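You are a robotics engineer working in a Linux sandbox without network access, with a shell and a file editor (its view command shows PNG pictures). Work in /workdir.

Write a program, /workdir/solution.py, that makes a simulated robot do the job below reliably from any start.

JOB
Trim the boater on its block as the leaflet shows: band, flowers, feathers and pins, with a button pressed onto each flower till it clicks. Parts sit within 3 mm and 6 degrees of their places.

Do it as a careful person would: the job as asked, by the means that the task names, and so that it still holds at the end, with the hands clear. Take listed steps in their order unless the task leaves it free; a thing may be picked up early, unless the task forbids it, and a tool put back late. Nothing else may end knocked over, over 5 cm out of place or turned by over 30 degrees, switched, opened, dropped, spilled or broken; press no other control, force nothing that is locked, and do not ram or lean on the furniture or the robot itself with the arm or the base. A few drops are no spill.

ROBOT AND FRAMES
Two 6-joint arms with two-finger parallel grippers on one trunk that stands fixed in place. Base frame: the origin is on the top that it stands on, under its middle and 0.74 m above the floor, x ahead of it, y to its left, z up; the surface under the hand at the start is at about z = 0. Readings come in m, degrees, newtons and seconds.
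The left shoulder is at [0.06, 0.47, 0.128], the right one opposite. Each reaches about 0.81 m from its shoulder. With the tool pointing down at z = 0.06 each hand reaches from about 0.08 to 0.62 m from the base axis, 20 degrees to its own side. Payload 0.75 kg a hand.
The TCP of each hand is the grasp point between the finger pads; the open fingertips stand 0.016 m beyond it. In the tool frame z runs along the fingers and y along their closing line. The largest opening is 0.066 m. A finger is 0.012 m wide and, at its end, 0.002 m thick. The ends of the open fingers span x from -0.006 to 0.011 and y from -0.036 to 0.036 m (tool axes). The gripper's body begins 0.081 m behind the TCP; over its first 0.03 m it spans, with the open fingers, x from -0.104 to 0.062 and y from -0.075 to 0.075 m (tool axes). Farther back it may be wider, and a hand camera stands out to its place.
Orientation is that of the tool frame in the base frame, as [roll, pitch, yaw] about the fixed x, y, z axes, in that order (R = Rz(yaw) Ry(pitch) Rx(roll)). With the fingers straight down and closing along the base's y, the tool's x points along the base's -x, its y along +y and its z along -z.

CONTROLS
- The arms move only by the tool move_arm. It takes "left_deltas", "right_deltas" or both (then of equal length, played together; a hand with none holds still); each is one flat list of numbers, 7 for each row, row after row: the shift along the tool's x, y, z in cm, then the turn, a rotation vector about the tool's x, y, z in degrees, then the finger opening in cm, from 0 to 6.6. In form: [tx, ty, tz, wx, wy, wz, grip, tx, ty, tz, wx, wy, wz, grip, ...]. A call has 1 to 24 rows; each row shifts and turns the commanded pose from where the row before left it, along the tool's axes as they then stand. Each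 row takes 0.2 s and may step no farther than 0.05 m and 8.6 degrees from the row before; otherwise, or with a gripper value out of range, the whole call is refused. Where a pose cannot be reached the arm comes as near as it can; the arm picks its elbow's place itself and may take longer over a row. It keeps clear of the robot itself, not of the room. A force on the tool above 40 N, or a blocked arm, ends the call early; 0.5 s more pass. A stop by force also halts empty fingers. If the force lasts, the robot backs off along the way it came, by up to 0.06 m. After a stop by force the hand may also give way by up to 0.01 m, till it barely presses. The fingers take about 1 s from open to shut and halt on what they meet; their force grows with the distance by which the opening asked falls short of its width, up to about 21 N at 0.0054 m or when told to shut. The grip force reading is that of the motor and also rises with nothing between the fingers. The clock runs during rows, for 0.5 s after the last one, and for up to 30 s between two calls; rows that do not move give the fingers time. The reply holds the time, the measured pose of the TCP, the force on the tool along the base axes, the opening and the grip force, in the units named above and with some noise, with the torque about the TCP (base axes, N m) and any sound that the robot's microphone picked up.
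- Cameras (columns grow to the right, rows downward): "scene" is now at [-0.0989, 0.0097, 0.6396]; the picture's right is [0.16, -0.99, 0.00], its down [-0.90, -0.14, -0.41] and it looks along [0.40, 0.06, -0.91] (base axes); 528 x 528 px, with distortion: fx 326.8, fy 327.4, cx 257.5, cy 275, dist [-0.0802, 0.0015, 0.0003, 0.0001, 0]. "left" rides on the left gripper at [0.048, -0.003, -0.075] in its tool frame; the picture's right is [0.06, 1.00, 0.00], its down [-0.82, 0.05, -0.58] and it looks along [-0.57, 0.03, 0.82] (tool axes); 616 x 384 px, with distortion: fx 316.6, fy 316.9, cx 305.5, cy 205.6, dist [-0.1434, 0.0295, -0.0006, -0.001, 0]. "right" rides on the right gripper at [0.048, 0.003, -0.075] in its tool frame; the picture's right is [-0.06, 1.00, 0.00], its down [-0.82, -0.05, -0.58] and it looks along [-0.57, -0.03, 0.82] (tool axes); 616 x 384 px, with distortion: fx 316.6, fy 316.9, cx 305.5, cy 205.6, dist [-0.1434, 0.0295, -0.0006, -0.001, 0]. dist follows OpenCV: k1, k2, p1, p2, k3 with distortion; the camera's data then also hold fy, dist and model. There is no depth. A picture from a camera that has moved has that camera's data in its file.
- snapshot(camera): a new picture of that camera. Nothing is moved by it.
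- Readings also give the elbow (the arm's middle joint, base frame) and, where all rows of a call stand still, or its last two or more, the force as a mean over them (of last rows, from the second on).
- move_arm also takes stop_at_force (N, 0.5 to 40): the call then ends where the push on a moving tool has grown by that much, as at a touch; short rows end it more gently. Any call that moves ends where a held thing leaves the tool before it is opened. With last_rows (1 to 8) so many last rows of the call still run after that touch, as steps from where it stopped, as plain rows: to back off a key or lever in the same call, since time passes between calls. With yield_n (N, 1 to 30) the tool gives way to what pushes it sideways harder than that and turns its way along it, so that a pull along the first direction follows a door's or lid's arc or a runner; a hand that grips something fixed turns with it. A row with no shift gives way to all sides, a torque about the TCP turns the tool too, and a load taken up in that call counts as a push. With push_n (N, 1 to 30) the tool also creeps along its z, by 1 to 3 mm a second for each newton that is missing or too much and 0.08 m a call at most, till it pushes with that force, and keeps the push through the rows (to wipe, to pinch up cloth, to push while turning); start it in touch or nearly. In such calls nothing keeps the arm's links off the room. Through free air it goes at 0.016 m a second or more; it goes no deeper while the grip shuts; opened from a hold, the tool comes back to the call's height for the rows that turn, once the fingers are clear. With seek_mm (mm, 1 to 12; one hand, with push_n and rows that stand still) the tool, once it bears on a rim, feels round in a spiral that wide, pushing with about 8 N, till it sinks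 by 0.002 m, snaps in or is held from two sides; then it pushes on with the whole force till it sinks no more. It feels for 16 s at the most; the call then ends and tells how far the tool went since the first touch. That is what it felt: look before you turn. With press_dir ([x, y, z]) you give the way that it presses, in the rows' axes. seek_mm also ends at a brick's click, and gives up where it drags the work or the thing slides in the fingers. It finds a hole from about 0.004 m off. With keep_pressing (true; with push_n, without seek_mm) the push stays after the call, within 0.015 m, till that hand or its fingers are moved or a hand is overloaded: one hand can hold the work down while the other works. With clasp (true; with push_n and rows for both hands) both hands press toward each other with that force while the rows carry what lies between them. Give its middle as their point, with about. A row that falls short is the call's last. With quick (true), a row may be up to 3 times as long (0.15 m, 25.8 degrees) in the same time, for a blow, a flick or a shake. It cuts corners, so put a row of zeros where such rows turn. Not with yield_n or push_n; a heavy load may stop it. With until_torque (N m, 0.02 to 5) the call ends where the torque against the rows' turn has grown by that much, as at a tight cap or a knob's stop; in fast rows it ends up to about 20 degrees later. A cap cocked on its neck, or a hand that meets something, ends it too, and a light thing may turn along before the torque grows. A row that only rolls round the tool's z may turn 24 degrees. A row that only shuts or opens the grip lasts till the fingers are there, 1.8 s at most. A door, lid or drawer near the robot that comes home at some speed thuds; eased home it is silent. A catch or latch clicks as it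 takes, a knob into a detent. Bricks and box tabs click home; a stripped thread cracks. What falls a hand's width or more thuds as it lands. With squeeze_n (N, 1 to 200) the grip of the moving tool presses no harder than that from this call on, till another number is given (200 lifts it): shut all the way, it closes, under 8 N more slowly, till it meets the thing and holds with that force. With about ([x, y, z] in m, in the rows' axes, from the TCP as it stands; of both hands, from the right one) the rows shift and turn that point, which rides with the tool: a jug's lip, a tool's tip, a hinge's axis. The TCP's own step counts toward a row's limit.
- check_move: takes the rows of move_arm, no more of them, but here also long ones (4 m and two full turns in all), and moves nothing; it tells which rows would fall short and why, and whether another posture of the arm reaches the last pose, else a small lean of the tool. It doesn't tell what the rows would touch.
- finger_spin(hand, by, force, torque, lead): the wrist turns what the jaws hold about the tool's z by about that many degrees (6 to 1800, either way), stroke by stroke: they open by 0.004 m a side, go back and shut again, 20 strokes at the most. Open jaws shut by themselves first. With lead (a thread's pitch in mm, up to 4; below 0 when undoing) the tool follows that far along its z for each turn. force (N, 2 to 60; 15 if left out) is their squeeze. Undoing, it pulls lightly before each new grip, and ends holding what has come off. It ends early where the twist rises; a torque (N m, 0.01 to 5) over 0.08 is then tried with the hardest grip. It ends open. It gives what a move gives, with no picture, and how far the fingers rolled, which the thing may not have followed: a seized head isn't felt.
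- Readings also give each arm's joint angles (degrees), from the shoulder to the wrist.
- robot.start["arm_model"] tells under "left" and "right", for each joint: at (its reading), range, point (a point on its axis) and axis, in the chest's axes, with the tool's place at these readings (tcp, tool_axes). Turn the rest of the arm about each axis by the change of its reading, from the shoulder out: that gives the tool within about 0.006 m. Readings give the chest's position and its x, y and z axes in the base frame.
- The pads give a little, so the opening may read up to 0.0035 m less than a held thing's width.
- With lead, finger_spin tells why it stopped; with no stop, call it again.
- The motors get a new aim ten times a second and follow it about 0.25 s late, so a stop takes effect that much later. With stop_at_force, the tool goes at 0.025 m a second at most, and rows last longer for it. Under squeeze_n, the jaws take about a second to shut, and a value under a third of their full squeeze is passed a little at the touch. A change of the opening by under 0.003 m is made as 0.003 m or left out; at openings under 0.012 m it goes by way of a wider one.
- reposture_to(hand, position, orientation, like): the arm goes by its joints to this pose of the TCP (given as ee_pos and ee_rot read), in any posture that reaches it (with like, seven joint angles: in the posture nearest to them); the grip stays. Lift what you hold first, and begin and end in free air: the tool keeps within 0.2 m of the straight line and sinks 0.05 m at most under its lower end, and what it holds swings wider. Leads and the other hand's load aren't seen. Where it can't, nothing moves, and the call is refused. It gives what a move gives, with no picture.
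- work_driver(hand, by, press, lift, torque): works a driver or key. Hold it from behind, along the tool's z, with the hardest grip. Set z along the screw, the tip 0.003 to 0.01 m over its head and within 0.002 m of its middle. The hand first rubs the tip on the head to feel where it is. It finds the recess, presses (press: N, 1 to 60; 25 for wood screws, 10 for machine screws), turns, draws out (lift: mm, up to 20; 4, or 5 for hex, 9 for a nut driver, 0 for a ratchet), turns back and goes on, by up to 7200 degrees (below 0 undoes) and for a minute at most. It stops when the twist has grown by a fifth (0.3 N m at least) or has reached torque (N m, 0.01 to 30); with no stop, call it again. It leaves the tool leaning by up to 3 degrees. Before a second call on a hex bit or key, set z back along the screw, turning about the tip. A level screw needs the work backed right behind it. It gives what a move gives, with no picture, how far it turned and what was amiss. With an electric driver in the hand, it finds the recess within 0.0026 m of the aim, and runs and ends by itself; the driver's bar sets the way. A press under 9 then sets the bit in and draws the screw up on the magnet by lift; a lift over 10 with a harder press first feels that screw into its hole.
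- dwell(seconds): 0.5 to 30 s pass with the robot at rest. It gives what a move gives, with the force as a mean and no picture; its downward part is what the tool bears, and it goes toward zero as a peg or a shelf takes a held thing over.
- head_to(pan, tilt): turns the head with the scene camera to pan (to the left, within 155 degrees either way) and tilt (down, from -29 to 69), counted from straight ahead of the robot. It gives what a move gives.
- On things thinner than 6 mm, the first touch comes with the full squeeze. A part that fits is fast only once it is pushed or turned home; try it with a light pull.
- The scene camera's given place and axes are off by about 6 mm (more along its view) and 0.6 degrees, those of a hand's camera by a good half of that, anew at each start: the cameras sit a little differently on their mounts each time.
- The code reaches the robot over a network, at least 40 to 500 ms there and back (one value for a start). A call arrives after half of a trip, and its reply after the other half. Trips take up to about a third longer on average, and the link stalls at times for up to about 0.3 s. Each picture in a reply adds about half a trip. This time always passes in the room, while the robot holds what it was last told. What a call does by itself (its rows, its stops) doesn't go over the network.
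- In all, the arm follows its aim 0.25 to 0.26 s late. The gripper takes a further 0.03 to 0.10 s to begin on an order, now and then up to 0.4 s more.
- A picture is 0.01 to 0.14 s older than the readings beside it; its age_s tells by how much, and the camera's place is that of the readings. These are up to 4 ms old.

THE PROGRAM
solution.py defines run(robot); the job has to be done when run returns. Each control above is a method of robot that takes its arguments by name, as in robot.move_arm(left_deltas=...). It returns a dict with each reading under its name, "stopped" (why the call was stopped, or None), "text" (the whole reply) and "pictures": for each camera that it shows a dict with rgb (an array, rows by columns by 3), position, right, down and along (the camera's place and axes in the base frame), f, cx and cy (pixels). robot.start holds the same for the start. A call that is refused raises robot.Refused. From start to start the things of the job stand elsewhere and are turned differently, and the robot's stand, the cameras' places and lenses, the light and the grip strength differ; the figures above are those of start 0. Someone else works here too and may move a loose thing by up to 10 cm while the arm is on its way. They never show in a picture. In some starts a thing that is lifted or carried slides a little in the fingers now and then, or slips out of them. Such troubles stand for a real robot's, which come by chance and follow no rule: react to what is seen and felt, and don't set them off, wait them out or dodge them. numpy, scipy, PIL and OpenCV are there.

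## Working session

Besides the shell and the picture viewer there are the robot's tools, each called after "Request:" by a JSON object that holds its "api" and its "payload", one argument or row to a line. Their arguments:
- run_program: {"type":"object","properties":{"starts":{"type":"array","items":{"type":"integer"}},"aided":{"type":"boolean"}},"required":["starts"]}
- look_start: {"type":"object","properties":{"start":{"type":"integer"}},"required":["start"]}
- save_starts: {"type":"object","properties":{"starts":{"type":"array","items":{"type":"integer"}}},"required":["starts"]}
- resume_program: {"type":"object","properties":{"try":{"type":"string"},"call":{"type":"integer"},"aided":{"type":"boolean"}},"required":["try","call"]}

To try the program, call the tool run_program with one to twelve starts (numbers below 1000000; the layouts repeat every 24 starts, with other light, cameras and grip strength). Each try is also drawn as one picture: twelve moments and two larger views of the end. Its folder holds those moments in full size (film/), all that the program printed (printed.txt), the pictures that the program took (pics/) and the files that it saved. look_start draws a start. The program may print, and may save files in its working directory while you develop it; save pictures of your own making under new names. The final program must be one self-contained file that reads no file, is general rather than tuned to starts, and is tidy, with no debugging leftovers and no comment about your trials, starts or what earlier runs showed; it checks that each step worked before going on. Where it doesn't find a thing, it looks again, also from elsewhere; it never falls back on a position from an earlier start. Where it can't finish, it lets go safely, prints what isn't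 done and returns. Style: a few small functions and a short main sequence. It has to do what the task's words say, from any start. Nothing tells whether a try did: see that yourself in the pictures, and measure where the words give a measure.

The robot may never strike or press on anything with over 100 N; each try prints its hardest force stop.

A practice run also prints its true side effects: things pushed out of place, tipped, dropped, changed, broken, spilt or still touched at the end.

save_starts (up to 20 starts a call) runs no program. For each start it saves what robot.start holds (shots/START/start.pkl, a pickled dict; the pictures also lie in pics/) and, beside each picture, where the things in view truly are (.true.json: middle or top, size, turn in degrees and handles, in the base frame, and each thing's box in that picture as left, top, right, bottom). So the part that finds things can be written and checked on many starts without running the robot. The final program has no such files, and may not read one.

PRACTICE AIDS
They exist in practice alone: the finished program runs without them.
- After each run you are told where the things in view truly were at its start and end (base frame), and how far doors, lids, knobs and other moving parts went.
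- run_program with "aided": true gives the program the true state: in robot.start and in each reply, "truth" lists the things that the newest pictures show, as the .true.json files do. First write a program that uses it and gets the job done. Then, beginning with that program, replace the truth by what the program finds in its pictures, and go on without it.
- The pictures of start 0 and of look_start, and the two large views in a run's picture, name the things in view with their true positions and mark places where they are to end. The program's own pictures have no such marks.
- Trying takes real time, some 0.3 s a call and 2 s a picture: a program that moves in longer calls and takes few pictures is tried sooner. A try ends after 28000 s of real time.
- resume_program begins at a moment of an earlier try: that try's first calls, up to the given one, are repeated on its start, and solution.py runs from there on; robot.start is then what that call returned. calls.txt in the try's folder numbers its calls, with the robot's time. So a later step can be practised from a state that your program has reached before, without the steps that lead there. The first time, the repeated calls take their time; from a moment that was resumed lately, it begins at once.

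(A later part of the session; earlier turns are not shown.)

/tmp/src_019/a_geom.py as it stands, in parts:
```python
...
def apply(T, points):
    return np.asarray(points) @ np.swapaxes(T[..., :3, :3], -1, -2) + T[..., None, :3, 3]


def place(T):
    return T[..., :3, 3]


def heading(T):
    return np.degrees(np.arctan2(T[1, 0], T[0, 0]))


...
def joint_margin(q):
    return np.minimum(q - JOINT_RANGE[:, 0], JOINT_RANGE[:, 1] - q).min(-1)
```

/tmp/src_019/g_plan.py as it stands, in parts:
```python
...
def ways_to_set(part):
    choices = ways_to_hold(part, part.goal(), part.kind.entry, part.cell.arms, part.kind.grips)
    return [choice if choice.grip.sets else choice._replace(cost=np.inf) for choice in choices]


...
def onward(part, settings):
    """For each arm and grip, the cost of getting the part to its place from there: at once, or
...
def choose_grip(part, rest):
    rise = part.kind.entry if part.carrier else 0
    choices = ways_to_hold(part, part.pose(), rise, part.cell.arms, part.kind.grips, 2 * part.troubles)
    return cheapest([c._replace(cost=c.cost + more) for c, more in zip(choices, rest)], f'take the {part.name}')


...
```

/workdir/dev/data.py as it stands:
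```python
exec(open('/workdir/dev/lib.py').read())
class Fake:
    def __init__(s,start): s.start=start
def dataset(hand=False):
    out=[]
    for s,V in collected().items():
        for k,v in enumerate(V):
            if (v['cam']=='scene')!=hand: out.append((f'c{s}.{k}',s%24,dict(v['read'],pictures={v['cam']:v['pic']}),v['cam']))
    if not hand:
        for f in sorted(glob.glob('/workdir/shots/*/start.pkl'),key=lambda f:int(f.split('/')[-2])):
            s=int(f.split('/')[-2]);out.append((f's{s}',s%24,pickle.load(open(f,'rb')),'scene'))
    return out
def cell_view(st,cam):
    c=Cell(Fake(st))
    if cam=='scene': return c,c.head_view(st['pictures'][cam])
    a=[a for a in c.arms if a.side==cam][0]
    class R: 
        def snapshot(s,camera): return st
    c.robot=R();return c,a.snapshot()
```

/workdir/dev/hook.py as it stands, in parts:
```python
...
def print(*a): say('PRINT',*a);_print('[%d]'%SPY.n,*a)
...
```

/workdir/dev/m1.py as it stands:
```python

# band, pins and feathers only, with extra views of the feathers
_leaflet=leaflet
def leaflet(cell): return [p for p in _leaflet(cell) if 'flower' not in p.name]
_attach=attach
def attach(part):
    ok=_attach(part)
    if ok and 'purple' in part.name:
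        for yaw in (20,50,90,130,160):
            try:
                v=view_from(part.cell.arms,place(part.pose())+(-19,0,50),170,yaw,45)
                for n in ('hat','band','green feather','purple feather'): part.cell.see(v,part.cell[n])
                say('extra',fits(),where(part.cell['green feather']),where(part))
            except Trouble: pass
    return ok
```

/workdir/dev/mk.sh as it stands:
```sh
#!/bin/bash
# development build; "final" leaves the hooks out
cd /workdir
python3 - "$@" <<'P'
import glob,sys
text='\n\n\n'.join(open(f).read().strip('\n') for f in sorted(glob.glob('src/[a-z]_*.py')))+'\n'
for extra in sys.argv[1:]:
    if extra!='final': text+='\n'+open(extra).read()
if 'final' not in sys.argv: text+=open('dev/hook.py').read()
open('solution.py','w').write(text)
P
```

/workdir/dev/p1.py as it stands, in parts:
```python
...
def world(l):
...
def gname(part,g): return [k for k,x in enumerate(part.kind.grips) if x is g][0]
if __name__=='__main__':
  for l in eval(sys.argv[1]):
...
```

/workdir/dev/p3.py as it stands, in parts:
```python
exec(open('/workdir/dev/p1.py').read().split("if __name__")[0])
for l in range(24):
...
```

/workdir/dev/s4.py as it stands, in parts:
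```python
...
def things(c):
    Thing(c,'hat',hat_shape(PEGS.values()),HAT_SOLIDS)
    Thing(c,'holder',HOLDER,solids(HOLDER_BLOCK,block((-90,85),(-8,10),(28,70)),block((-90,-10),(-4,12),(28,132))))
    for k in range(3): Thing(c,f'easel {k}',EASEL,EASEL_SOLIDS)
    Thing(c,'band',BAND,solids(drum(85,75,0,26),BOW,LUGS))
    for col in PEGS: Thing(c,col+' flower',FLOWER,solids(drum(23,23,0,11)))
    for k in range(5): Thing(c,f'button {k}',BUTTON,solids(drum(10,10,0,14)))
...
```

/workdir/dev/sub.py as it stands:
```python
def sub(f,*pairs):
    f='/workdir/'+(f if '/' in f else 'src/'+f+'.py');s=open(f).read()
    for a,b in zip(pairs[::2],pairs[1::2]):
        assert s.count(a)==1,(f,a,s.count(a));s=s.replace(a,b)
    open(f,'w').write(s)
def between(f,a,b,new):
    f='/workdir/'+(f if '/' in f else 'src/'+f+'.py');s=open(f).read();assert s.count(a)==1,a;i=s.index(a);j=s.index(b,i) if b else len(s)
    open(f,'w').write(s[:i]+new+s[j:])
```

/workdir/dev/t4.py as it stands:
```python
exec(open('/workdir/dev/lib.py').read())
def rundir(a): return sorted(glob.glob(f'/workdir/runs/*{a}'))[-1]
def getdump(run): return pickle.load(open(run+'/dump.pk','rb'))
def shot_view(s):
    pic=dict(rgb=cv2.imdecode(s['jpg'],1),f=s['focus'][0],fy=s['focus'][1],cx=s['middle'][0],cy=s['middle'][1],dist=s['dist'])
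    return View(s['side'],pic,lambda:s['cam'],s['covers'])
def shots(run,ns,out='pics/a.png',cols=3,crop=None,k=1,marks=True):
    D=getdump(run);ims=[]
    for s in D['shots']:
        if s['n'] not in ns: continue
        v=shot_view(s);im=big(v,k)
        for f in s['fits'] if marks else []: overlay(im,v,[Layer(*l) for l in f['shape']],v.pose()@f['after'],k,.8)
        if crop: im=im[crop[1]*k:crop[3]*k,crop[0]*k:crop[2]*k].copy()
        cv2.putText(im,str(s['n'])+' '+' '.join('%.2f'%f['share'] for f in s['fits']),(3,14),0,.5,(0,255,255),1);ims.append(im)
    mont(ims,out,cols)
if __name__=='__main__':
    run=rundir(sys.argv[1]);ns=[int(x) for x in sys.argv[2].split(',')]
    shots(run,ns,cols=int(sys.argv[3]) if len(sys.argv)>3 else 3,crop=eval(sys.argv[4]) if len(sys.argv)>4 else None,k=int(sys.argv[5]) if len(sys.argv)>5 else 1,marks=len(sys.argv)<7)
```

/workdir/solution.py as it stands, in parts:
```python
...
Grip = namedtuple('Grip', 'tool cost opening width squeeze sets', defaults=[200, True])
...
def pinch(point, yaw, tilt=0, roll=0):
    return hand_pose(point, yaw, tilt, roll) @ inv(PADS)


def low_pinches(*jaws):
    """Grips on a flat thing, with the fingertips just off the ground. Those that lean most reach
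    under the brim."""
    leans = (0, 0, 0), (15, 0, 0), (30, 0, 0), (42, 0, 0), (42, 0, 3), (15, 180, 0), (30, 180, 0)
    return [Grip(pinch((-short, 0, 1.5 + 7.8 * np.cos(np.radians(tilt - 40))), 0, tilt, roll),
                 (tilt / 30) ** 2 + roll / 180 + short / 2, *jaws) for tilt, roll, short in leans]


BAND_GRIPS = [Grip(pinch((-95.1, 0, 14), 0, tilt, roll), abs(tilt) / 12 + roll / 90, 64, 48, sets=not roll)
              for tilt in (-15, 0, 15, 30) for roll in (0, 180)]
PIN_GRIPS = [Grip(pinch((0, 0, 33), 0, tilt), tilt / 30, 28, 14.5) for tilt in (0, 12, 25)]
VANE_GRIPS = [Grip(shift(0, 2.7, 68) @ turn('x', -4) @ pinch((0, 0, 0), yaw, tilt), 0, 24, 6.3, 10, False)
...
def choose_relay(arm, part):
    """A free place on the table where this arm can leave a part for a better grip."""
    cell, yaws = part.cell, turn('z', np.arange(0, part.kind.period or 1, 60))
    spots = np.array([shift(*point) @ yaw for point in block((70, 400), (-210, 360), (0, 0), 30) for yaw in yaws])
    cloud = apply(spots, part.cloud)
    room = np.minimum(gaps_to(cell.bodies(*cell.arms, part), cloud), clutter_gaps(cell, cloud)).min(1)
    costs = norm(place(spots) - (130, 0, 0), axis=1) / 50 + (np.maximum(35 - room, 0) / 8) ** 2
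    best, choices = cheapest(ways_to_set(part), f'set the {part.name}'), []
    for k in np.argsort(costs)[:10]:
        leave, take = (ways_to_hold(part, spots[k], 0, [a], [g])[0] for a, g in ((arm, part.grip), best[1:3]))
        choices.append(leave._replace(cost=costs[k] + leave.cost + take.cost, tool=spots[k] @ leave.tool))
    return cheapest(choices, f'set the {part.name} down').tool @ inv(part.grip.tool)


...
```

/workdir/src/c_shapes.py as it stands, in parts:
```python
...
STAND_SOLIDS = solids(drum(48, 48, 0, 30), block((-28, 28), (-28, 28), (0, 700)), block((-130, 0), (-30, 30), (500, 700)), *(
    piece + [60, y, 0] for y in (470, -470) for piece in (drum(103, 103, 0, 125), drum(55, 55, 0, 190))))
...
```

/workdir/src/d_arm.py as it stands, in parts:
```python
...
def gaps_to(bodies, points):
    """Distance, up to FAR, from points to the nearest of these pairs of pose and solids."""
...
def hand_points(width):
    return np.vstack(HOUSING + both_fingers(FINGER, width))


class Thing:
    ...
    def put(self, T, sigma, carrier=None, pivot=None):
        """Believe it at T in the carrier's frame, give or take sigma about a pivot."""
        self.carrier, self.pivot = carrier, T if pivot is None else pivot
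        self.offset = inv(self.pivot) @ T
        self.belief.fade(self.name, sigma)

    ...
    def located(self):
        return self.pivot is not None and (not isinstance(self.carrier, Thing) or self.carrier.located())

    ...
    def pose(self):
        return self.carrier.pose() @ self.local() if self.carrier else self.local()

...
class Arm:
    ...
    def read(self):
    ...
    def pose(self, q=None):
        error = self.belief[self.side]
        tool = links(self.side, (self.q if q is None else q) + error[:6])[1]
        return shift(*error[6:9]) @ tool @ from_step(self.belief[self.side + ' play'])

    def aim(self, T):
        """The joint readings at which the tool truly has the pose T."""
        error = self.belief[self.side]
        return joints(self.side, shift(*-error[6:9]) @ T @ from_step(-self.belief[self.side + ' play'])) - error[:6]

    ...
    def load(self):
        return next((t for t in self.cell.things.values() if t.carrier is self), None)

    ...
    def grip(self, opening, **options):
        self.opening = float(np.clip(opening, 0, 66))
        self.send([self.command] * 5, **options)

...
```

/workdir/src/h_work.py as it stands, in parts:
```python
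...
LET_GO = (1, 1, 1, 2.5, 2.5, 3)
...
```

```bash
cd /workdir && cat > dev/p4.py <<'E'
exec(open('/workdir/dev/p1.py').read().split("if __name__")[0])
for l,name in ((11,'band'),(13,'band'),(12,'band'),(17,'band'),(2,"red flower's button"),(12,"yellow flower's button")):
    c,parts=world(l);p=c[name]
    for o in parts[:parts.index(p)]: o.put(o.spot,LET_GO,o.seat)
    S=ways_to_set(p);rest=onward(p,S);ch=choose_grip(p,rest);T=p.pose()@ch.tool;q=ch.arm.aim(T);hp=hand_points(ch.grip.opening);W=apply(T,hp)
    print(l,name,place(p.pose()),'%.0f'%heading(p.pose()),gname(p,ch.grip),'q',q,'margin %.0f'%joint_margin(q),'stand %.0f'%gaps_to([(np.eye(4),STAND_SOLIDS)],W).min(),hp[gaps_to([(np.eye(4),STAND_SOLIDS)],W).argmin()],{t.name:round(gaps_to([(t.pose(),t.solids)],W).min()) for t in c.things.values() if t is not p and t.located() and gaps_to([(t.pose(),t.solids)],W).min()<15})
E
python3 dev/p4.py; python3 - <<'E'
import pickle
D=pickle.load(open('/workdir/runs/019_start0/dump.pk','rb'))
import numpy as np
print(sorted({round(r[s+'_gripper_width']*1e3,1) for n,name,kw,r in D['log'] for s in('left','right') if s+'_gripper_width' in r and r[s+'_gripper_width']<.016}))
E
```

```text
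11 band [104.6 276.3   0. ] -138 2 q [-49.5 -19.4 153.   -0.   46.4  88.5] margin 19 stand -4 [ 10.7 -75.  -96. ] {}
13 band [125.7 248.2   0. ] -68 0 q [-74.6 -13.6 150.1  -2.   58.5  -5.3] margin 22 stand -7 [ 64.  22. -66.] {}
12 band [197.8 286.4   0. ] -104 2 q [-30.5 -16.8 150.8  -0.   46.   73.5] margin 21 stand 2 [ 32. -75. -96.] {}
17 band [169.5 271.5   0. ] -8 2 q [-84.3 -16.7 150.7   0.   46.  -76.3] margin 21 stand 4 [ 32.  75. -96.] {}
2 red flower's button [169. -73.   0.] -86 2 q [ 89.   20.7 109.8 -38.3  53.4 109.5] margin 41 stand 20 [  35.   35. -230.] {'hat': -1, 'pink flower': 2}
12 yellow flower's button [ 536. -446.    0.] -4 6 q [   4.9   18.3  114.7  -14.6   17.8 -158.4] margin 6 stand 60 [ -32.  -75. -111.] {'easel 0': 11, 'easel 2': 6}
[0.0, 3.2, 3.8, 6.7, 9.0, 13.7]
```

```bash
cd /workdir && cat > /tmp/e3.py <<'E'
exec(open('dev/sub.py').read())
between('f_parts','BAND_GRIPS = [','PIN_GRIPS','''def wall_pinches(angle):
    """Grips on the band's wall, at that angle from its bow."""
    x, y = np.cos(np.radians(angle)), np.sin(np.radians(angle))
    normal = np.degrees(np.arctan2(y / 72.8, x / 83))
    return [Grip(pinch((83 * x, 72.8 * y, 14), normal + way), 2, 26, 3, sets=False) for way in (90, -90)]


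BAND_GRIPS = [Grip(pinch((-95, 0, 14), 0, tilt, roll), abs(tilt) / 12 + roll / 90, 64, 48, sets=not roll)
              for tilt in (-15, 0, 15, 30) for roll in (0, 180)]
BAND_GRIPS += [grip for angle in (50, 90, 130, 230, 270, 310) for grip in wall_pinches(angle)]
''')
sub('g_plan','np.argsort(costs)[:10]','np.argsort(costs)[:18]')
sub('f_parts',"for tilt, roll, short in leans]\n\n\n","for tilt, roll, short in leans]\n\n\n")
E
python3 /tmp/e3.py; python3 dev/p1.py "(6,9,11,12,13,14,17,19)" | cut -c1-50; dev/mk.sh dev/m1.py; python3 -c "import ast;ast.parse(open('/workdir/solution.py').read())"
```

```text
6: bb L0 2+7>(125,132) | rf R0 0+4 | yf R0 0+3 | p
9: bb L17 2+7>(125,132) | rf R0 0+4 | yf R0 0+3 | 
11: bb L13 3+7>(97,132) | rf R0 3+3 | yf R0 1+3 | 
12: bb L2 6+2 | rf R0 0+4 | yf R0 0+3 | pf R0 1+3 
13: bb L11 2+7>(125,160) | rf R0 1+3 | yf R0 0+3 |
14: bb L9 2+7>(97,132) | rf L1 2+3 | yf R0 0+3 | p
17: bb L2 5+2 | rf R0 1+8>(125,18) | yf R0 0+3 | p
19: bb L13 2+7>(97,132) | rf R1 1+8>(125,-10) | yf
```

Request:
{"api": "run_program", "payload": {
  "starts": [49,59,61,62],
  "aided": true
}}

```text
start 49: the program ran to its end; ended at 598 s after 322 calls; force stops 0; side effects: none; picture: runs/022_start49/film.png
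truly, at the start (base frame, m): navy hat band middle [0.148, 0.227, 0.013], turned 2.0 degrees; green feather middle [0.37, 0.34, 0.07], turned -89.0 degrees; pearl hat pin middle [0.369, 0.24, 0.038], turned -89.0 degrees; purple feather middle [0.37, 0.29, 0.07], turned -89.0 degrees; pearl hat pin middle [0.37, 0.19, 0.038], turned -89.0 degrees; red felt flower middle [0.105, -0.049, 0.006], turned -14.0 degrees; yellow felt flower middle [0.055, -0.249, 0.006], turned 1.0 degrees; pink felt flower middle [0.393, -0.163, 0.006], turned -178.0 degrees; blue felt flower middle [0.3, -0.285, 0.006], turned -97.0 degrees; gilt press button middle [0.301, -0.21, 0.007], turned 34.0 degrees; gilt press button middle [0.239, -0.276, 0.007], turned -28.0 degrees; gilt press button middle [0.206, -0.223, 0.007], turned 82.0 degrees; gilt press button middle [0.046, -0.162, 0.007], turned 157.0 degrees; plain boater middle [0.292, -0.03, 0.055], turned -90.0 degrees; leaflet middle [0.532, -0.215, 0.133], turned -90.0 degrees; feather holder middle [0.369, 0.265, 0.014], turned -89.0 degrees
truly, at the end (base frame, m): navy hat band middle [0.292, -0.036, 0.038], turned -90.0 degrees; green feather middle [0.274, -0.125, 0.093], turned 1.0 degrees; pearl hat pin middle [0.31, 0.063, 0.061], turned -63.0 degrees; purple feather middle [0.312, -0.124, 0.093], turned 0.0 degrees; pearl hat pin middle [0.273, 0.064, 0.061], turned -60.0 degrees; red felt flower middle [0.105, -0.049, 0.006], turned -14.0 degrees; yellow felt flower middle [0.055, -0.249, 0.006], turned 1.0 degrees; pink felt flower middle [0.393, -0.163, 0.006], turned -178.0 degrees; blue felt flower middle [0.3, -0.285, 0.006], turned -97.0 degrees; gilt press button middle [0.301, -0.21, 0.007], turned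 34.0 degrees; gilt press button middle [0.239, -0.276, 0.007], turned -28.0 degrees; gilt press button middle [0.206, -0.223, 0.007], turned 82.0 degrees; gilt press button middle [0.046, -0.162, 0.007], turned 157.0 degrees; long brim piece middle [0.29, -0.52, 0.012], turned 0.0 degrees; short brim piece middle [0.29, -0.44, 0.012], turned 90.0 degrees; short brim piece middle [0.29, -0.6, 0.012], turned 90.0 degrees
[321] The boater is trimmed.
[322] hat yaw 2 | bba -0,-3,0 y-2 t0 | fpi 2,-3,-0 y0 t0 BAD | spi 3,-0,-0 y0 t0 BAD | gfe -2,-0,0 y-1 t0 | pfe -2,-1,0 y-2 t0
[322] calls 322 pictures 66 time 597.2 cpu 41

start 59: the program ran to its end; ended at 616 s after 335 calls; force stops 0; side effects: none; picture: runs/022_start59/film.png
truly, at the start (base frame, m): navy hat band middle [0.102, 0.274, 0.013], turned -138.0 degrees; green feather middle [0.377, 0.338, 0.07], turned -89.0 degrees; pearl hat pin middle [0.377, 0.238, 0.038], turned -89.0 degrees; purple feather middle [0.378, 0.288, 0.07], turned -89.0 degrees; pearl hat pin middle [0.377, 0.188, 0.038], turned -89.0 degrees; red felt flower middle [0.145, -0.322, 0.006], turned 37.0 degrees; yellow felt flower middle [0.195, -0.182, 0.006], turned -157.0 degrees; pink felt flower middle [0.327, -0.263, 0.006], turned -76.0 degrees; blue felt flower middle [0.344, -0.346, 0.006], turned 23.0 degrees; gilt press button middle [0.318, -0.169, 0.007], turned 140.0 degrees; gilt press button middle [0.413, -0.305, 0.007], turned -137.0 degrees; gilt press button middle [0.408, -0.252, 0.007], turned 12.0 degrees; gilt press button middle [0.406, -0.421, 0.007], turned -116.0 degrees; plain boater middle [0.292, -0.03, 0.055], turned -90.0 degrees; leaflet middle [0.548, -0.206, 0.133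], turned -91.0 degrees; feather holder middle [0.376, 0.263, 0.014], turned -89.0 degrees
truly, at the end (base frame, m): navy hat band middle [0.292, -0.034, 0.038], turned -89.0 degrees; green feather middle [0.274, -0.123, 0.093], turned -2.0 degrees; pearl hat pin middle [0.363, 0.042, 0.031], turned -101.0 degrees; purple feather middle [0.312, -0.123, 0.093], turned 2.0 degrees; pearl hat pin middle [0.369, 0.062, 0.031], turned -76.0 degrees; red felt flower middle [0.145, -0.322, 0.006], turned 37.0 degrees; yellow felt flower middle [0.195, -0.182, 0.006], turned -157.0 degrees; pink felt flower middle [0.327, -0.263, 0.006], turned -76.0 degrees; blue felt flower middle [0.344, -0.346, 0.006], turned 23.0 degrees; gilt press button middle [0.318, -0.169, 0.007], turned 140.0 degrees; gilt press button middle [0.413, -0.305, 0.007], turned -137.0 degrees; gilt press button middle [0.408, -0.252, 0.007], turned 12.0 degrees; gilt press button middle [0.406, -0.421, 0.007], turned -116.0 degrees; long brim piece middle [0.29, -0.52, 0.012], turned 0.0 degrees; short brim piece middle [0.29, -0.44, 0.012], turned 90.0 degrees; short brim piece middle [0.29, -0.6, 0.012], turned 90.0 degrees
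[334] The boater is trimmed.
[335] hat yaw -2 | bba 0,-1,0 y3 t0 | fpi 49,-22,-30 y0 t86 BAD | spi 87,-24,-30 y0 t86 BAD | gfe 4,0,0 y0 t0 BAD | pfe 4,2,0 y4 t0 BAD
[335] calls 335 pictures 71 time 615.4 cpu 44

start 61: the program ran to its end; ended at 579 s after 339 calls; force stops 0; side effects: none; picture: runs/022_start61/film.png
truly, at the start (base frame, m): navy hat band middle [0.127, 0.245, 0.013], turned -68.0 degrees; green feather middle [0.356, 0.308, 0.07], turned -86.0 degrees; pearl hat pin middle [0.362, 0.208, 0.038], turned -86.0 degrees; purple feather middle [0.36, 0.258, 0.07], turned -86.0 degrees; pearl hat pin middle [0.366, 0.158, 0.038], turned -86.0 degrees; red felt flower middle [0.124, -0.158, 0.006], turned -173.0 degrees; yellow felt flower middle [0.234, -0.344, 0.006], turned -90.0 degrees; pink felt flower middle [0.188, -0.242, 0.006], turned 76.0 degrees; blue felt flower middle [0.052, -0.208, 0.006], turned 177.0 degrees; gilt press button middle [0.448, -0.001, 0.007], turned 110.0 degrees; gilt press button middle [0.392, -0.255, 0.007], turned -157.0 degrees; gilt press button middle [0.143, -0.36, 0.007], turned -22.0 degrees; gilt press button middle [0.296, -0.373, 0.007], turned -1.0 degrees; plain boater middle [0.292, -0.03, 0.055], turned -90.0 degrees; feather holder middle [0.36, 0.233, 0.014], turned -86.0 degrees; leaflet middle [0.526, 0.26, 0.133], turned 90.0 degrees
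truly, at the end (base frame, m): navy hat band middle [0.293, -0.035, 0.038], turned -85.0 degrees; green feather middle [0.283, -0.125, 0.093], turned 5.0 degrees; pearl hat pin middle [0.303, 0.065, 0.061], turned -119.0 degrees; purple feather middle [0.32, -0.122, 0.093], turned 5.0 degrees; pearl hat pin middle [0.265, 0.062, 0.061], turned -84.0 degrees; red felt flower middle [0.124, -0.158, 0.006], turned -173.0 degrees; yellow felt flower middle [0.234, -0.344, 0.006], turned -90.0 degrees; pink felt flower middle [0.188, -0.242, 0.006], turned 76.0 degrees; blue felt flower middle [0.052, -0.208, 0.006], turned 177.0 degrees; gilt press button middle [0.448, -0.001, 0.007], turned 110.0 degrees; gilt press button middle [0.392, -0.255, 0.007], turned -157.0 degrees; gilt press button middle [0.143, -0.36, 0.007], turned -22.0 degrees; gilt press button middle [0.296, -0.373, 0.007], turned -1.0 degrees; long brim piece middle [0.29, -0.52, 0.012], turned 0.0 degrees; short brim piece middle [0.29, -0.44, 0.012], turned 90.0 degrees; short brim piece middle [0.29, -0.6, 0.012], turned 90.0 degrees
[338] The boater is trimmed.
[339] hat yaw 2 | bba 1,-2,0 y3 t0 | fpi -5,-1,-0 y0 t0 BAD | spi -5,-2,-0 y0 t0 BAD | gfe 7,-0,0 y3 t0 BAD | pfe 6,1,0 y3 t0 BAD
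[339] calls 339 pictures 73 time 578.8 cpu 43

start 62: the program ran to its end; ended at 623 s after 337 calls; force stops 0; side effects: none; picture: runs/022_start62/film.png
truly, at the start (base frame, m): navy hat band middle [0.206, 0.282, 0.013], turned -21.0 degrees; green feather middle [0.38, 0.431, 0.07], turned -72.0 degrees; pearl hat pin middle [0.409, 0.335, 0.038], turned -72.0 degrees; purple feather middle [0.395, 0.383, 0.07], turned -72.0 degrees; pearl hat pin middle [0.425, 0.288, 0.038], turned -72.0 degrees; red felt flower middle [0.156, -0.123, 0.006], turned 66.0 degrees; yellow felt flower middle [0.196, -0.299, 0.006], turned 30.0 degrees; pink felt flower middle [0.309, -0.203, 0.006], turned 117.0 degrees; blue felt flower middle [0.307, -0.313, 0.006], turned 110.0 degrees; gilt press button middle [0.393, -0.152, 0.007], turned 35.0 degrees; gilt press button middle [0.384, -0.25, 0.007], turned 62.0 degrees; gilt press button middle [0.226, -0.196, 0.007], turned -20.0 degrees; gilt press button middle [0.401, -0.205, 0.007], turned -169.0 degrees; plain boater middle [0.342, 0.02, 0.055], turned -90.0 degrees; leaflet middle [0.59, -0.183, 0.133], turned -91.0 degrees; feather holder middle [0.402, 0.359, 0.014], turned -72.0 degrees
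truly, at the end (base frame, m): navy hat band middle [0.342, 0.015, 0.038], turned -87.0 degrees; green feather middle [0.328, -0.074, 0.093], turned 3.0 degrees; pearl hat pin middle [0.356, 0.115, 0.061], turned -72.0 degrees; purple feather middle [0.365, -0.073, 0.093], turned 5.0 degrees; pearl hat pin middle [0.318, 0.112, 0.061], turned -58.0 degrees; red felt flower middle [0.156, -0.123, 0.006], turned 66.0 degrees; yellow felt flower middle [0.196, -0.299, 0.006], turned 30.0 degrees; pink felt flower middle [0.309, -0.203, 0.006], turned 117.0 degrees; blue felt flower middle [0.307, -0.313, 0.006], turned 110.0 degrees; gilt press button middle [0.393, -0.152, 0.007], turned 35.0 degrees; gilt press button middle [0.384, -0.25, 0.007], turned 62.0 degrees; gilt press button middle [0.226, -0.196, 0.007], turned -20.0 degrees; gilt press button middle [0.401, -0.205, 0.007], turned -169.0 degrees; long brim piece middle [0.34, -0.47, 0.012], turned 0.0 degrees; short brim piece middle [0.34, -0.55, 0.012], turned 90.0 degrees; short brim piece middle [0.34, -0.39, 0.012], turned 90.0 degrees
[336] The boater is trimmed.
[337] hat yaw 2 | bba -0,-2,0 y1 t0 | fpi -2,-1,-0 y0 t0 | spi -2,-2,-0 y0 t0 | gfe 2,1,0 y1 t0 | pfe 1,0,0 y3 t0
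[337] calls 337 pictures 70 time 622.0 cpu 42
```

```bash
cd /workdir && cut -c1-200 runs/022_start59/log.txt | sed -n 4,200p | grep -v descend | awk -F'[][]' '$2<200'
```

```text
[20] survey hath(292,-30) holh(377,264) eas0(626,157) eas1(652,-260) eas2(444,-700) banb(104,277) redf(146,-323) yelf(195,-182) pinf(329,-263) bluf(346,-347) redb(406,-422) yelb(408,-252) pinb(414,-30
[20] GRIP band left 13 9.3
[22]    first l 0.60(1.3) 0.85(4.0) band [106.7 276.6  -0.1] yaw -137.5 tilt 0.0 TRUE [102. 274.  13.] -138.0 0
[22] GRIP band left 13 8.9
[24]    glance l 0.10(0.0) 0.81(0.3) band [106.7 276.7  -0.1] yaw -137.8 tilt 0.1 TRUE [102. 274.  13.] -138.0 0
[29]  closed 2.0 [ 0.4  0.3 -0.3  0.3 -0.2 -0.1]
[32]    hold l 0.15(0.0) 0.79(4.4) band [107.2 269.5  72.6] yaw -136.9 tilt 2.4 TRUE [103. 268.  86.] -136.0 1 | in hand [ 3.   3.8 -0.2  1.7 -0.5  1.4] w2.0
[32]  relay [ 97.5 132.    0. ]
[34]    hold l 0.95(1.1) 0.73(2.8) band [101.8 133.6  33.4] yaw -177.8 tilt 3.8 TRUE [ 96. 134.  44.] -179.0 5 | in hand [ 1.8  3.4  2.2 -1.   1.3  3.6] w2.0
[39]    hold l 0.84(0.2) 0.80(1.5) band [ 98.8 132.8  11.7] yaw -179.5 tilt 1.5 TRUE [ 92. 133.  21.] 179.0 1 | in hand [ 1.3  2.8  3.5 -2.1  1.8  4.2] w2.0
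[46]    hold l 0.83(0.3) 0.59(0.0) 0.55(8.0) band [103.4 132.6  -1.5] yaw -179.0 tilt 8.4 TRUE [ 91. 131.  13.] 179.0 0 | in hand [-4.7 -0.2 -0.9 -4.4  9.7  4.9] w2.0
[50]    glance l 0.97(0.3) 0.70(2.6) band [ 98.  130.9  -1.3] yaw 176.0 tilt 0.9 TRUE [ 91. 131.  13.] 179.0 0
[50]  let go  hat [292. -30.  55.] -90.0 0 band [ 91. 131.  13.] 179.0 0
[50] GRIP band left 2 1.8
[52]    first l 0.97(0.7) 0.92(3.5) band [ 94.3 131.1  -1.2] yaw 178.8 tilt 0.7 TRUE [ 91. 131.  13.] 179.0 0
[52] GRIP band left 2 1.7
[54]    glance l 0.99(1.1) 0.93(0.6) band [ 94.7 130.9  -1. ] yaw 178.9 tilt 0.5 TRUE [ 91. 131.  13.] 179.0 0
[59]  closed 48.3 [-0.9  0.1  0.4 -0.1  0.1  0.1]
[62]    hold l 0.98(0.7) 0.98(0.8) band [ 95.5 129.1  69.3] yaw 178.9 tilt 0.9 TRUE [ 91. 129.  83.] 179.0 1 | in hand [-1.5 -0.2  0.6  0.   0.5 -0.1] w48.3
[67]    hold l 0.99(1.0) 0.98(0.2) band [291.5 -29.7 123.1] yaw -89.9 tilt 0.3 TRUE [292. -34. 137.] -90.0 0 | in hand [-1.6 -0.1  0.5  0.1  0.7 -0.1] w48.3
[72]    hold l 0.97(0.1) 0.98(0.2) band [291.4 -29.7  98.3] yaw -90.4 tilt 0.3 TRUE [292. -34. 112.] -90.0 0 | in hand [-1.6 -0.2  0.4  0.1  0.7 -0.1] w48.3
[83]    hold l 0.96(0.3) 0.95(1.1) band [291.5 -29.9  47.3] yaw -90.1 tilt 0.5 TRUE [291. -34.  62.] -90.0 0 | in hand [-1.6 -0.1 -0.7  0.1  1.2 -0.1] w48.3
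[88]    hold l 0.99(0.2) 0.94(0.2) band [292.1 -30.   30.7] yaw -90.3 tilt 0.7 TRUE [292. -34.  45.] -90.0 0 | in hand [-1.5 -0.2 -0.8  0.   1.2 -0.1] w48.3
[91]    hold l 0.99(0.1) 0.95(0.1) band [292.  -29.9  24.2] yaw -90.0 tilt 0.8 TRUE [292. -34.  39.] -90.0 0 | in hand [-1.6 -0.2 -0.9  0.   1.3 -0.1] w48.3
[95]    glance l 0.98(1.0) 0.98(1.7) band [291.3 -31.8  24.1] yaw -90.2 tilt 0.1 TRUE [291. -35.  38.] -90.0 0
[95]  let go [ 1.5 -0.2 -0.7 -0.1  0.2 -0.7] hat [291. -30.  55.] -89.0 0 band [291. -35.  38.] -90.0 0
[95] GRIP first pin left 0 0.7
[97]    first l 0.81(1.1) 0.73(2.9) 0.97(0.5) first pin [377.2 238.4  28.1] yaw -89.4 tilt 0.4 TRUE [377. 238.  38.] -89.0 0
[97] GRIP first pin left 0 0.5
[99]    glance l 0.63(0.7) 0.00(0.0) 1.00(0.7) first pin [377.5 238.6  28.1] yaw -90.2 tilt 0.3 TRUE [377. 238.  38.] -89.0 0
[105]  closed 13.7 [ 1.  -0.1  0.6 -0.2 -0.3 -0.4]
[108]    hold l 0.70(2.0) 0.00(0.0) 0.93(0.7) first pin [379.3 237.9  83.2] yaw -150.4 tilt 0.4 TRUE [379. 237.  95.] -89.0 0 | in hand [ 1.1 -0.3 -0.1 -0.4 -0.2 -0.7] w13.7
[112]    hold l 1.00(0.6) 0.91(0.3) 0.93(0.5) first pin [311.7  63.3 107.5] yaw -119.4 tilt 0.4 TRUE [311.  63. 118.] -59.0 0 | in hand [ 1.1 -0.3  0.4 -0.7 -0.6 -0.1] w13.7
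[117]    hold l 1.00(0.1) 0.87(0.1) 0.72(0.4) first pin [310.5  63.1  82.5] yaw -121.6 tilt 0.4 TRUE [310.  63.  93.] -60.0 0 | in hand [ 1.1 -0.3  0.  -0.4 -0.4 -1.4] w13.7
[129]    hold l 0.97(1.1) 0.82(1.1) 0.88(1.3) first pin [311.2  64.9  51.6] yaw -119.5 tilt 1.8 TRUE [311.  64.  62.] -58.0 1 | in hand [-0.  -0.4  0.8 -0.7  0.9 -0.8] w13.7
[133]    glance l 1.00(0.8) 0.80(0.1) 0.97(0.9) first pin [311.2  64.4  50.6] yaw -119.8 tilt 1.3 TRUE [311.  64.  61.] -58.0 0
[133]  let go [ -0.8   0.2   0.3   0.2   1.1 -30.1] hat [292. -31.  55.] -90.0 0 band [293. -36.  38.] -89.0 0
[133] GRIP second pin left 0 0.4
[135]    first l 1.00(0.8) 1.00(0.9) 1.00(0.2) second pin [378.2 188.3  28.1] yaw -89.0 tilt 0.1 TRUE [378. 188.  38.] -89.0 0
[135] GRIP second pin left 0 0.3
[137]    glance l 1.00(0.5) 0.70(0.3) 1.00(0.2) second pin [378.2 188.3  28.2] yaw -89.1 tilt 0.1 TRUE [378. 188.  38.] -89.0 0
[145]  closed 13.4 [ 0.5 -0.1  2.  -0.2  0.1 -0.2]
[148]    hold l 1.00(0.1) 0.79(0.3) 0.89(1.0) second pin [377.5 190.2  83.3] yaw -89.1 tilt 1.5 TRUE [377. 189.  93.] -89.0 1 | in hand [0.  0.7 1.9 1.4 0.4 0.1] w13.4
[150]    hold l 0.98(0.7) 0.89(0.1) 0.93(0.3) second pin [274.9  63.4 107.8] yaw -88.3 tilt 0.5 TRUE [275.  63. 118.] -90.0 0 | in hand [ 0.3  0.8  2.1  1.2 -0.   1.1] w13.4
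[155]    hold l 0.98(0.1) 0.89(0.1) 0.73(0.7) second pin [272.3  64.   81.7] yaw -89.1 tilt 0.9 TRUE [272.  63.  93.] -91.0 0 | in hand [0.1 0.7 1.4 0.9 0.6 1.8] w13.4
[164]    hold l 0.96(0.5) 0.82(0.3) 0.78(2.0) second pin [273.5  64.7  51.9] yaw -89.7 tilt 3.0 TRUE [273.  62.  62.] -92.0 0 | in hand [-1.5  0.7  2.6  0.8  2.5  1.6] w13.4
[168]    glance l 0.99(0.5) 0.79(0.2) 0.92(0.9) second pin [273.4  64.1  50.7] yaw -89.5 tilt 2.4 TRUE [273.  62.  61.] -92.0 0
[168]  let go [-0.7  0.1  0.4 -0.   2.2 -0. ] hat [292. -31.  55.] -90.0 0 band [293. -36.  38.] -89.0 0
[168] GRIP green feather left 2 8.6
[173]    first l 0.96(4.7) 0.99(0.8) 0.95(0.4) green feather [375.9 338.7  28.2] yaw -88.0 tilt 0.8 TRUE [377. 338.  70.] -89.0 0
[173] GRIP green feather left 3 8.0
[175]    glance l 0.97(1.6) 0.87(0.3) 0.81(0.6) green feather [375.9 338.8  28.3] yaw -87.9 tilt 0.4 TRUE [377. 338.  70.] -89.0 0
[179]  closed 3.2 [-0.1 -0.1 -0.2 -0.1 -0.2  0.3]
[182]    hold l 0.95(0.5) 0.96(0.2) 0.80(1.8) green feather [377.  337.3  88.2] yaw -86.5 tilt 2.2 TRUE [378. 337. 130.] -88.0 1 | in hand [ 1.2 -1.3 -0.3 -0.  -2.   1.1] w3.2
[182]  meeting 21 4.3 [250.   0. 170.] -90.00000000000001
[187]    hold l 0.00(0.0) 0.00(0.0) 0.76(0.1) green feather [250.8  -0.  171.1] yaw -89.3 tilt 0.4 TRUE [253.  -1. 213.] -91.0 1 | in hand [ 1.3 -1.3 -0.3 -0.1 -2.1  1.7] w3.2
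[190]    glance r 0.00(0.0) 0.00(0.0) 0.96(2.0) green feather [251.4   0.3 172.2] yaw -89.5 tilt 2.4 TRUE [253.  -2. 214.] -91.0 1
[192]    glance r 0.00(0.0) 0.00(0.0) 0.95(0.3) green feather [251.5   0.2 172.3] yaw -89.5 tilt 2.4 TRUE [253.  -2. 214.] -91.0 1
[196]  closed 8.3 [ 0.2 -0.   3.5  1.2 -0.1  0.4]
```

```bash
cd /workdir && cat > dev/t6.py <<'E'
# when did things truly move (by more than 3 mm or 2 degrees)?
exec(open('/workdir/dev/t4.py').read().split("if __name__")[0])
D=getdump(rundir(sys.argv[1]));last={}
for n,name,kw,r in D['log']:
    if not int(sys.argv[2])<=n<=int(sys.argv[3]): continue
    now={}
    for t in r.get('truth') or []:
        if any(k in t['name'] for k in sys.argv[4:]): now.setdefault(t['name'],[]).append(np.r_[np.array(t['centre'])*1e3,t['yaw'],t['tilt']])
    for k,v in now.items():
        for x in v:
            if not any(abs(x-o).max()<1.5 for o in last.get(k,[])): print(n,name,k,x);last[k]=(last.get(k,[])+[x])[-6:]
E
python3 dev/t6.py 022_start59 168 340 pin band boater; cut -c1-190 runs/022_start59/log.txt | awk -F'[][]' '$2>=200' | grep -v descend
```

```text
168 snapshot navy hat band [293. -36.  38. -89.   0.]
168 snapshot pearl hat pin [311.  64.  61. -58.   0.]
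168 snapshot pearl hat pin [273.  62.  61. -92.   0.]
168 snapshot pink felt flower [ 327. -263.    6.  -76.    0.]
168 snapshot plain boater [292. -31.  55. -90.   0.]
214 move_arm navy hat band [292. -34.  38. -89.   0.]
214 move_arm pearl hat pin [ 363.   43.   31. -101.   86.]
214 move_arm pearl hat pin [367.  65.  31. -75.  86.]
214 move_arm plain boater [292. -30.  55. -92.   0.]
215 move_arm pearl hat pin [369.  62.  31. -76.  86.]
[205]    hold r 1.00(0.8) 0.57(1.5) 0.67(0.0) 0.68(0.8) green feather [ 275.4 -130.3  104.5] yaw -1.8 tilt 1.6 TRUE [ 275. -128.  146.] -1.0 1 | in hand [ 0.2 -0.8  3.4  2.4  0.2 -1.3] w7.7
[209]    hold r 0.98(0.7) 0.80(0.5) 0.61(0.0) 0.60(0.3) green feather [ 274.6 -127.2   82.5] yaw 2.4 tilt 1.2 TRUE [ 273. -123.  124.] 2.0 3 | in hand [ 0.4 -1.1  3.4  2.4  0.2  0.3] w7.7
[214]   !! move_arm heard: thud
[217]    hold r 0.99(1.2) 0.49(0.0) 0.43(0.0) 0.47(5.7) green feather [ 278.2 -130.    53.4] yaw 2.7 tilt 5.8 TRUE [ 274. -120.   95.] 14.0 4 | in hand [ 2.9 -5.8  5.4 -1.1 -2.3  1.9] w7.6
[221]    glance r 0.93(0.7) 0.56(1.8) 0.81(3.6) green feather [ 275.5 -123.3   50.7] yaw 6.0 tilt 3.2 TRUE [ 274. -119.   93.] 14.0 4
[221]  let go [ 3.   1.5 -0.4 -3.   0.1  6.7] hat [292. -30.  55.] -92.0 0 band [292. -34.  38.] -89.0 0
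[225]    glance r 0.97(1.4) 0.83(1.4) 0.57(0.8) green feather [ 275.  -123.2   51.1] yaw 7.8 tilt 4.3 TRUE [ 274. -119.   93.] 14.0 4
[227]    glance r 0.93(0.3) 0.85(0.4) 0.49(0.7) green feather [ 274.8 -123.3   51.1] yaw 8.4 tilt 4.3 TRUE [ 273. -120.   93.] 14.0 4
[235]  closed 3.2 [ 0.2  0.1  2.9 -0.1 -0.6 -0. ]
[239]    glance r 0.90(0.2) 0.67(0.7) 0.36(0.0) green feather [ 274.4 -124.2   50.8] yaw 0.4 tilt 0.3 TRUE [ 276. -120.   93.] 0.0 5
[239]  let go [0. 0. 0. 0. 0. 0.] hat [292. -30.  55.] -92.0 0 band [292. -34.  38.] -89.0 0
[243]    inspect 0.98(0.6) 0.82(0.3) 0.68(1.4) green feather [ 275.3 -123.5   51.9] yaw 3.8 tilt 1.2 TRUE [ 276. -120.   93.] 0.0 5
[243] GRIP purple feather left 3 8.2
[246]    first l 0.97(1.8) 0.99(0.7) 0.94(0.4) purple feather [376.5 288.6  28.3] yaw -88.6 tilt 0.6 TRUE [377. 288.  70.] -89.0 0
[246] GRIP purple feather left 3 7.6
[248]    glance l 0.95(0.7) 0.80(0.3) 0.92(0.2) purple feather [376.6 288.7  28.4] yaw -88.7 tilt 1.1 TRUE [377. 288.  70.] -89.0 0
[254]  closed 3.4 [ 2.  -0.1  1.3 -0.1 -0.8 -0.1]
[257]    hold l 0.97(0.7) 0.87(0.2) 0.92(2.0) purple feather [379.2 287.5  87.2] yaw -86.9 tilt 2.6 TRUE [380. 288. 129.] -87.0 0 | in hand [ 3.5 -1.4  1.  -0.3 -2.2  1. ] w3.4
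[257]  meeting 21 4.1 [250.   0. 170.] -90.00000000000001
[262]    hold l 0.00(0.0) 0.00(0.0) 0.88(0.4) purple feather [252.8  -0.5 169.4] yaw -89.8 tilt 0.7 TRUE [254.  -1. 211.] -90.0 2 | in hand [ 3.8 -1.4  0.8 -0.3 -2.8  1.3] w3.4
[265]    glance r 0.00(0.0) 0.00(0.0) 0.97(1.3) purple feather [253.    0.4 170.3] yaw -90.1 tilt 2.7 TRUE [255.  -2. 212.] -90.0 2
[267]    glance r 0.00(0.0) 0.00(0.0) 0.91(0.1) purple feather [252.9   0.3 170.4] yaw -90.1 tilt 2.8 TRUE [255.  -2. 212.] -90.0 2
[272]  closed 8.4 [-0.  -0.1  1.7  0.7  0.8  0.1]
[282]    hold r 0.89(1.0) 0.92(0.6) 0.70(0.0) 0.72(1.7) purple feather [ 315.1 -125.8  109.2] yaw 0.5 tilt 1.7 TRUE [ 313. -123.  150.] 1.0 1 | in hand [ 0.7 -1.6  1.7 -0.1 -0.6 -0.3] w7.8
[287]    hold r 0.94(0.4) 0.79(0.2) 0.73(1.5) purple feather [ 310.7 -121.9   82.8] yaw 1.7 tilt 1.9 TRUE [ 311. -121.  124.] 1.0 1 | in hand [ 0.1 -0.3  1.7  2.   0.2  0.7] w7.8
[295]    hold r 0.97(0.8) 0.74(1.3) 0.65(0.0) 0.63(3.0) purple feather [ 313.1 -126.6   51.8] yaw 0.8 tilt 3.5 TRUE [ 312. -122.   93.] 1.0 1 | in hand [ 1.  -3.1  1.6 -2.1 -1.3  0.5] w8.0
[299]    glance r 0.93(0.4) 0.84(0.4) 0.84(0.9) purple feather [ 312.7 -123.8   51.6] yaw -2.8 tilt 1.2 TRUE [ 311. -122.   93.] 1.0 1
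[299]  let go [ 0.1  0.7 -0.  -0.6 -0.6 -4. ] hat [292. -30.  55.] -92.0 0 band [291. -34.  38.] -89.0 0
[304]    glance r 1.00(0.4) 0.60(0.8) 0.78(0.5) purple feather [ 312.3 -123.3   51.5] yaw -2.5 tilt 0.9 TRUE [ 311. -122.   93.] 1.0 1
[306]    glance r 0.98(0.4) 0.91(0.7) 0.84(0.9) purple feather [ 312.3 -123.2   51.3] yaw -1.3 tilt 0.8 TRUE [ 311. -122.   93.] 1.0 1
[312]  closed 3.4 [ 0.1  0.1  1.9 -0.  -0.1  0.2]
[316]    glance r 0.99(0.6) 0.60(1.0) 0.89(1.0) purple feather [ 312.7 -123.4   51.2] yaw -1.5 tilt 1.1 TRUE [ 312. -123.   93.] 2.0 0
[316]  let go [-0.1 -0.9 -0.1  0.5 -0.9 -3.3] hat [292. -30.  55.] -92.0 0 band [292. -34.  38.] -89.0 0
[321] extra 0.96(0.5) 0.78(2.9) 0.48(0.0) 0.56(0.4) green feather [ 275.6 -123.    51.8] yaw 3.8 tilt 1.3 TRUE [ 274. -123.   93.] -2.0 0 purple feather [ 312.9 -123.5   50.6] yaw -1.0 tilt 
[323] extra 0.95(0.3) 0.74(0.1) 0.43(0.0) 0.61(0.2) green feather [ 275.6 -123.    51.8] yaw 3.7 tilt 1.3 TRUE [ 274. -123.   93.] -2.0 0 purple feather [ 312.9 -123.5   50.7] yaw -0.6 tilt 
[325] extra 0.97(0.1) 0.74(0.1) 0.42(0.0) 0.63(0.0) green feather [ 275.6 -123.    51.8] yaw 3.7 tilt 1.3 TRUE [ 274. -123.   93.] -2.0 0 purple feather [ 312.8 -123.5   50.7] yaw -0.3 tilt 
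[327] extra 0.95(0.1) 0.82(0.1) 0.50(0.0) 0.63(0.1) green feather [ 275.6 -123.1   51.8] yaw 3.7 tilt 1.3 TRUE [ 274. -123.   93.] -2.0 0 purple feather [ 312.8 -123.5   50.7] yaw -0.1 tilt 
[332] extra 0.93(0.7) 0.79(2.2) 0.69(1.2) 0.58(0.9) green feather [ 274.6 -124.5   52.4] yaw -3.3 tilt 0.3 TRUE [ 274. -123.   93.] -2.0 0 purple feather [ 312.7 -123.3   50.1] yaw 0.0 tilt 
[334] PRINT The boater is trimmed.
[335] PRINT hat yaw -2 | bba 0,-1,0 y3 t0 | fpi 49,-22,-30 y0 t86 BAD | spi 87,-24,-30 y0 t86 BAD | gfe 4,0,0 y0 t0 BAD | pfe 4,2,0 y4 t0 BAD
[335] PRINT calls 335 pictures 71 time 615.4 cpu 44
```

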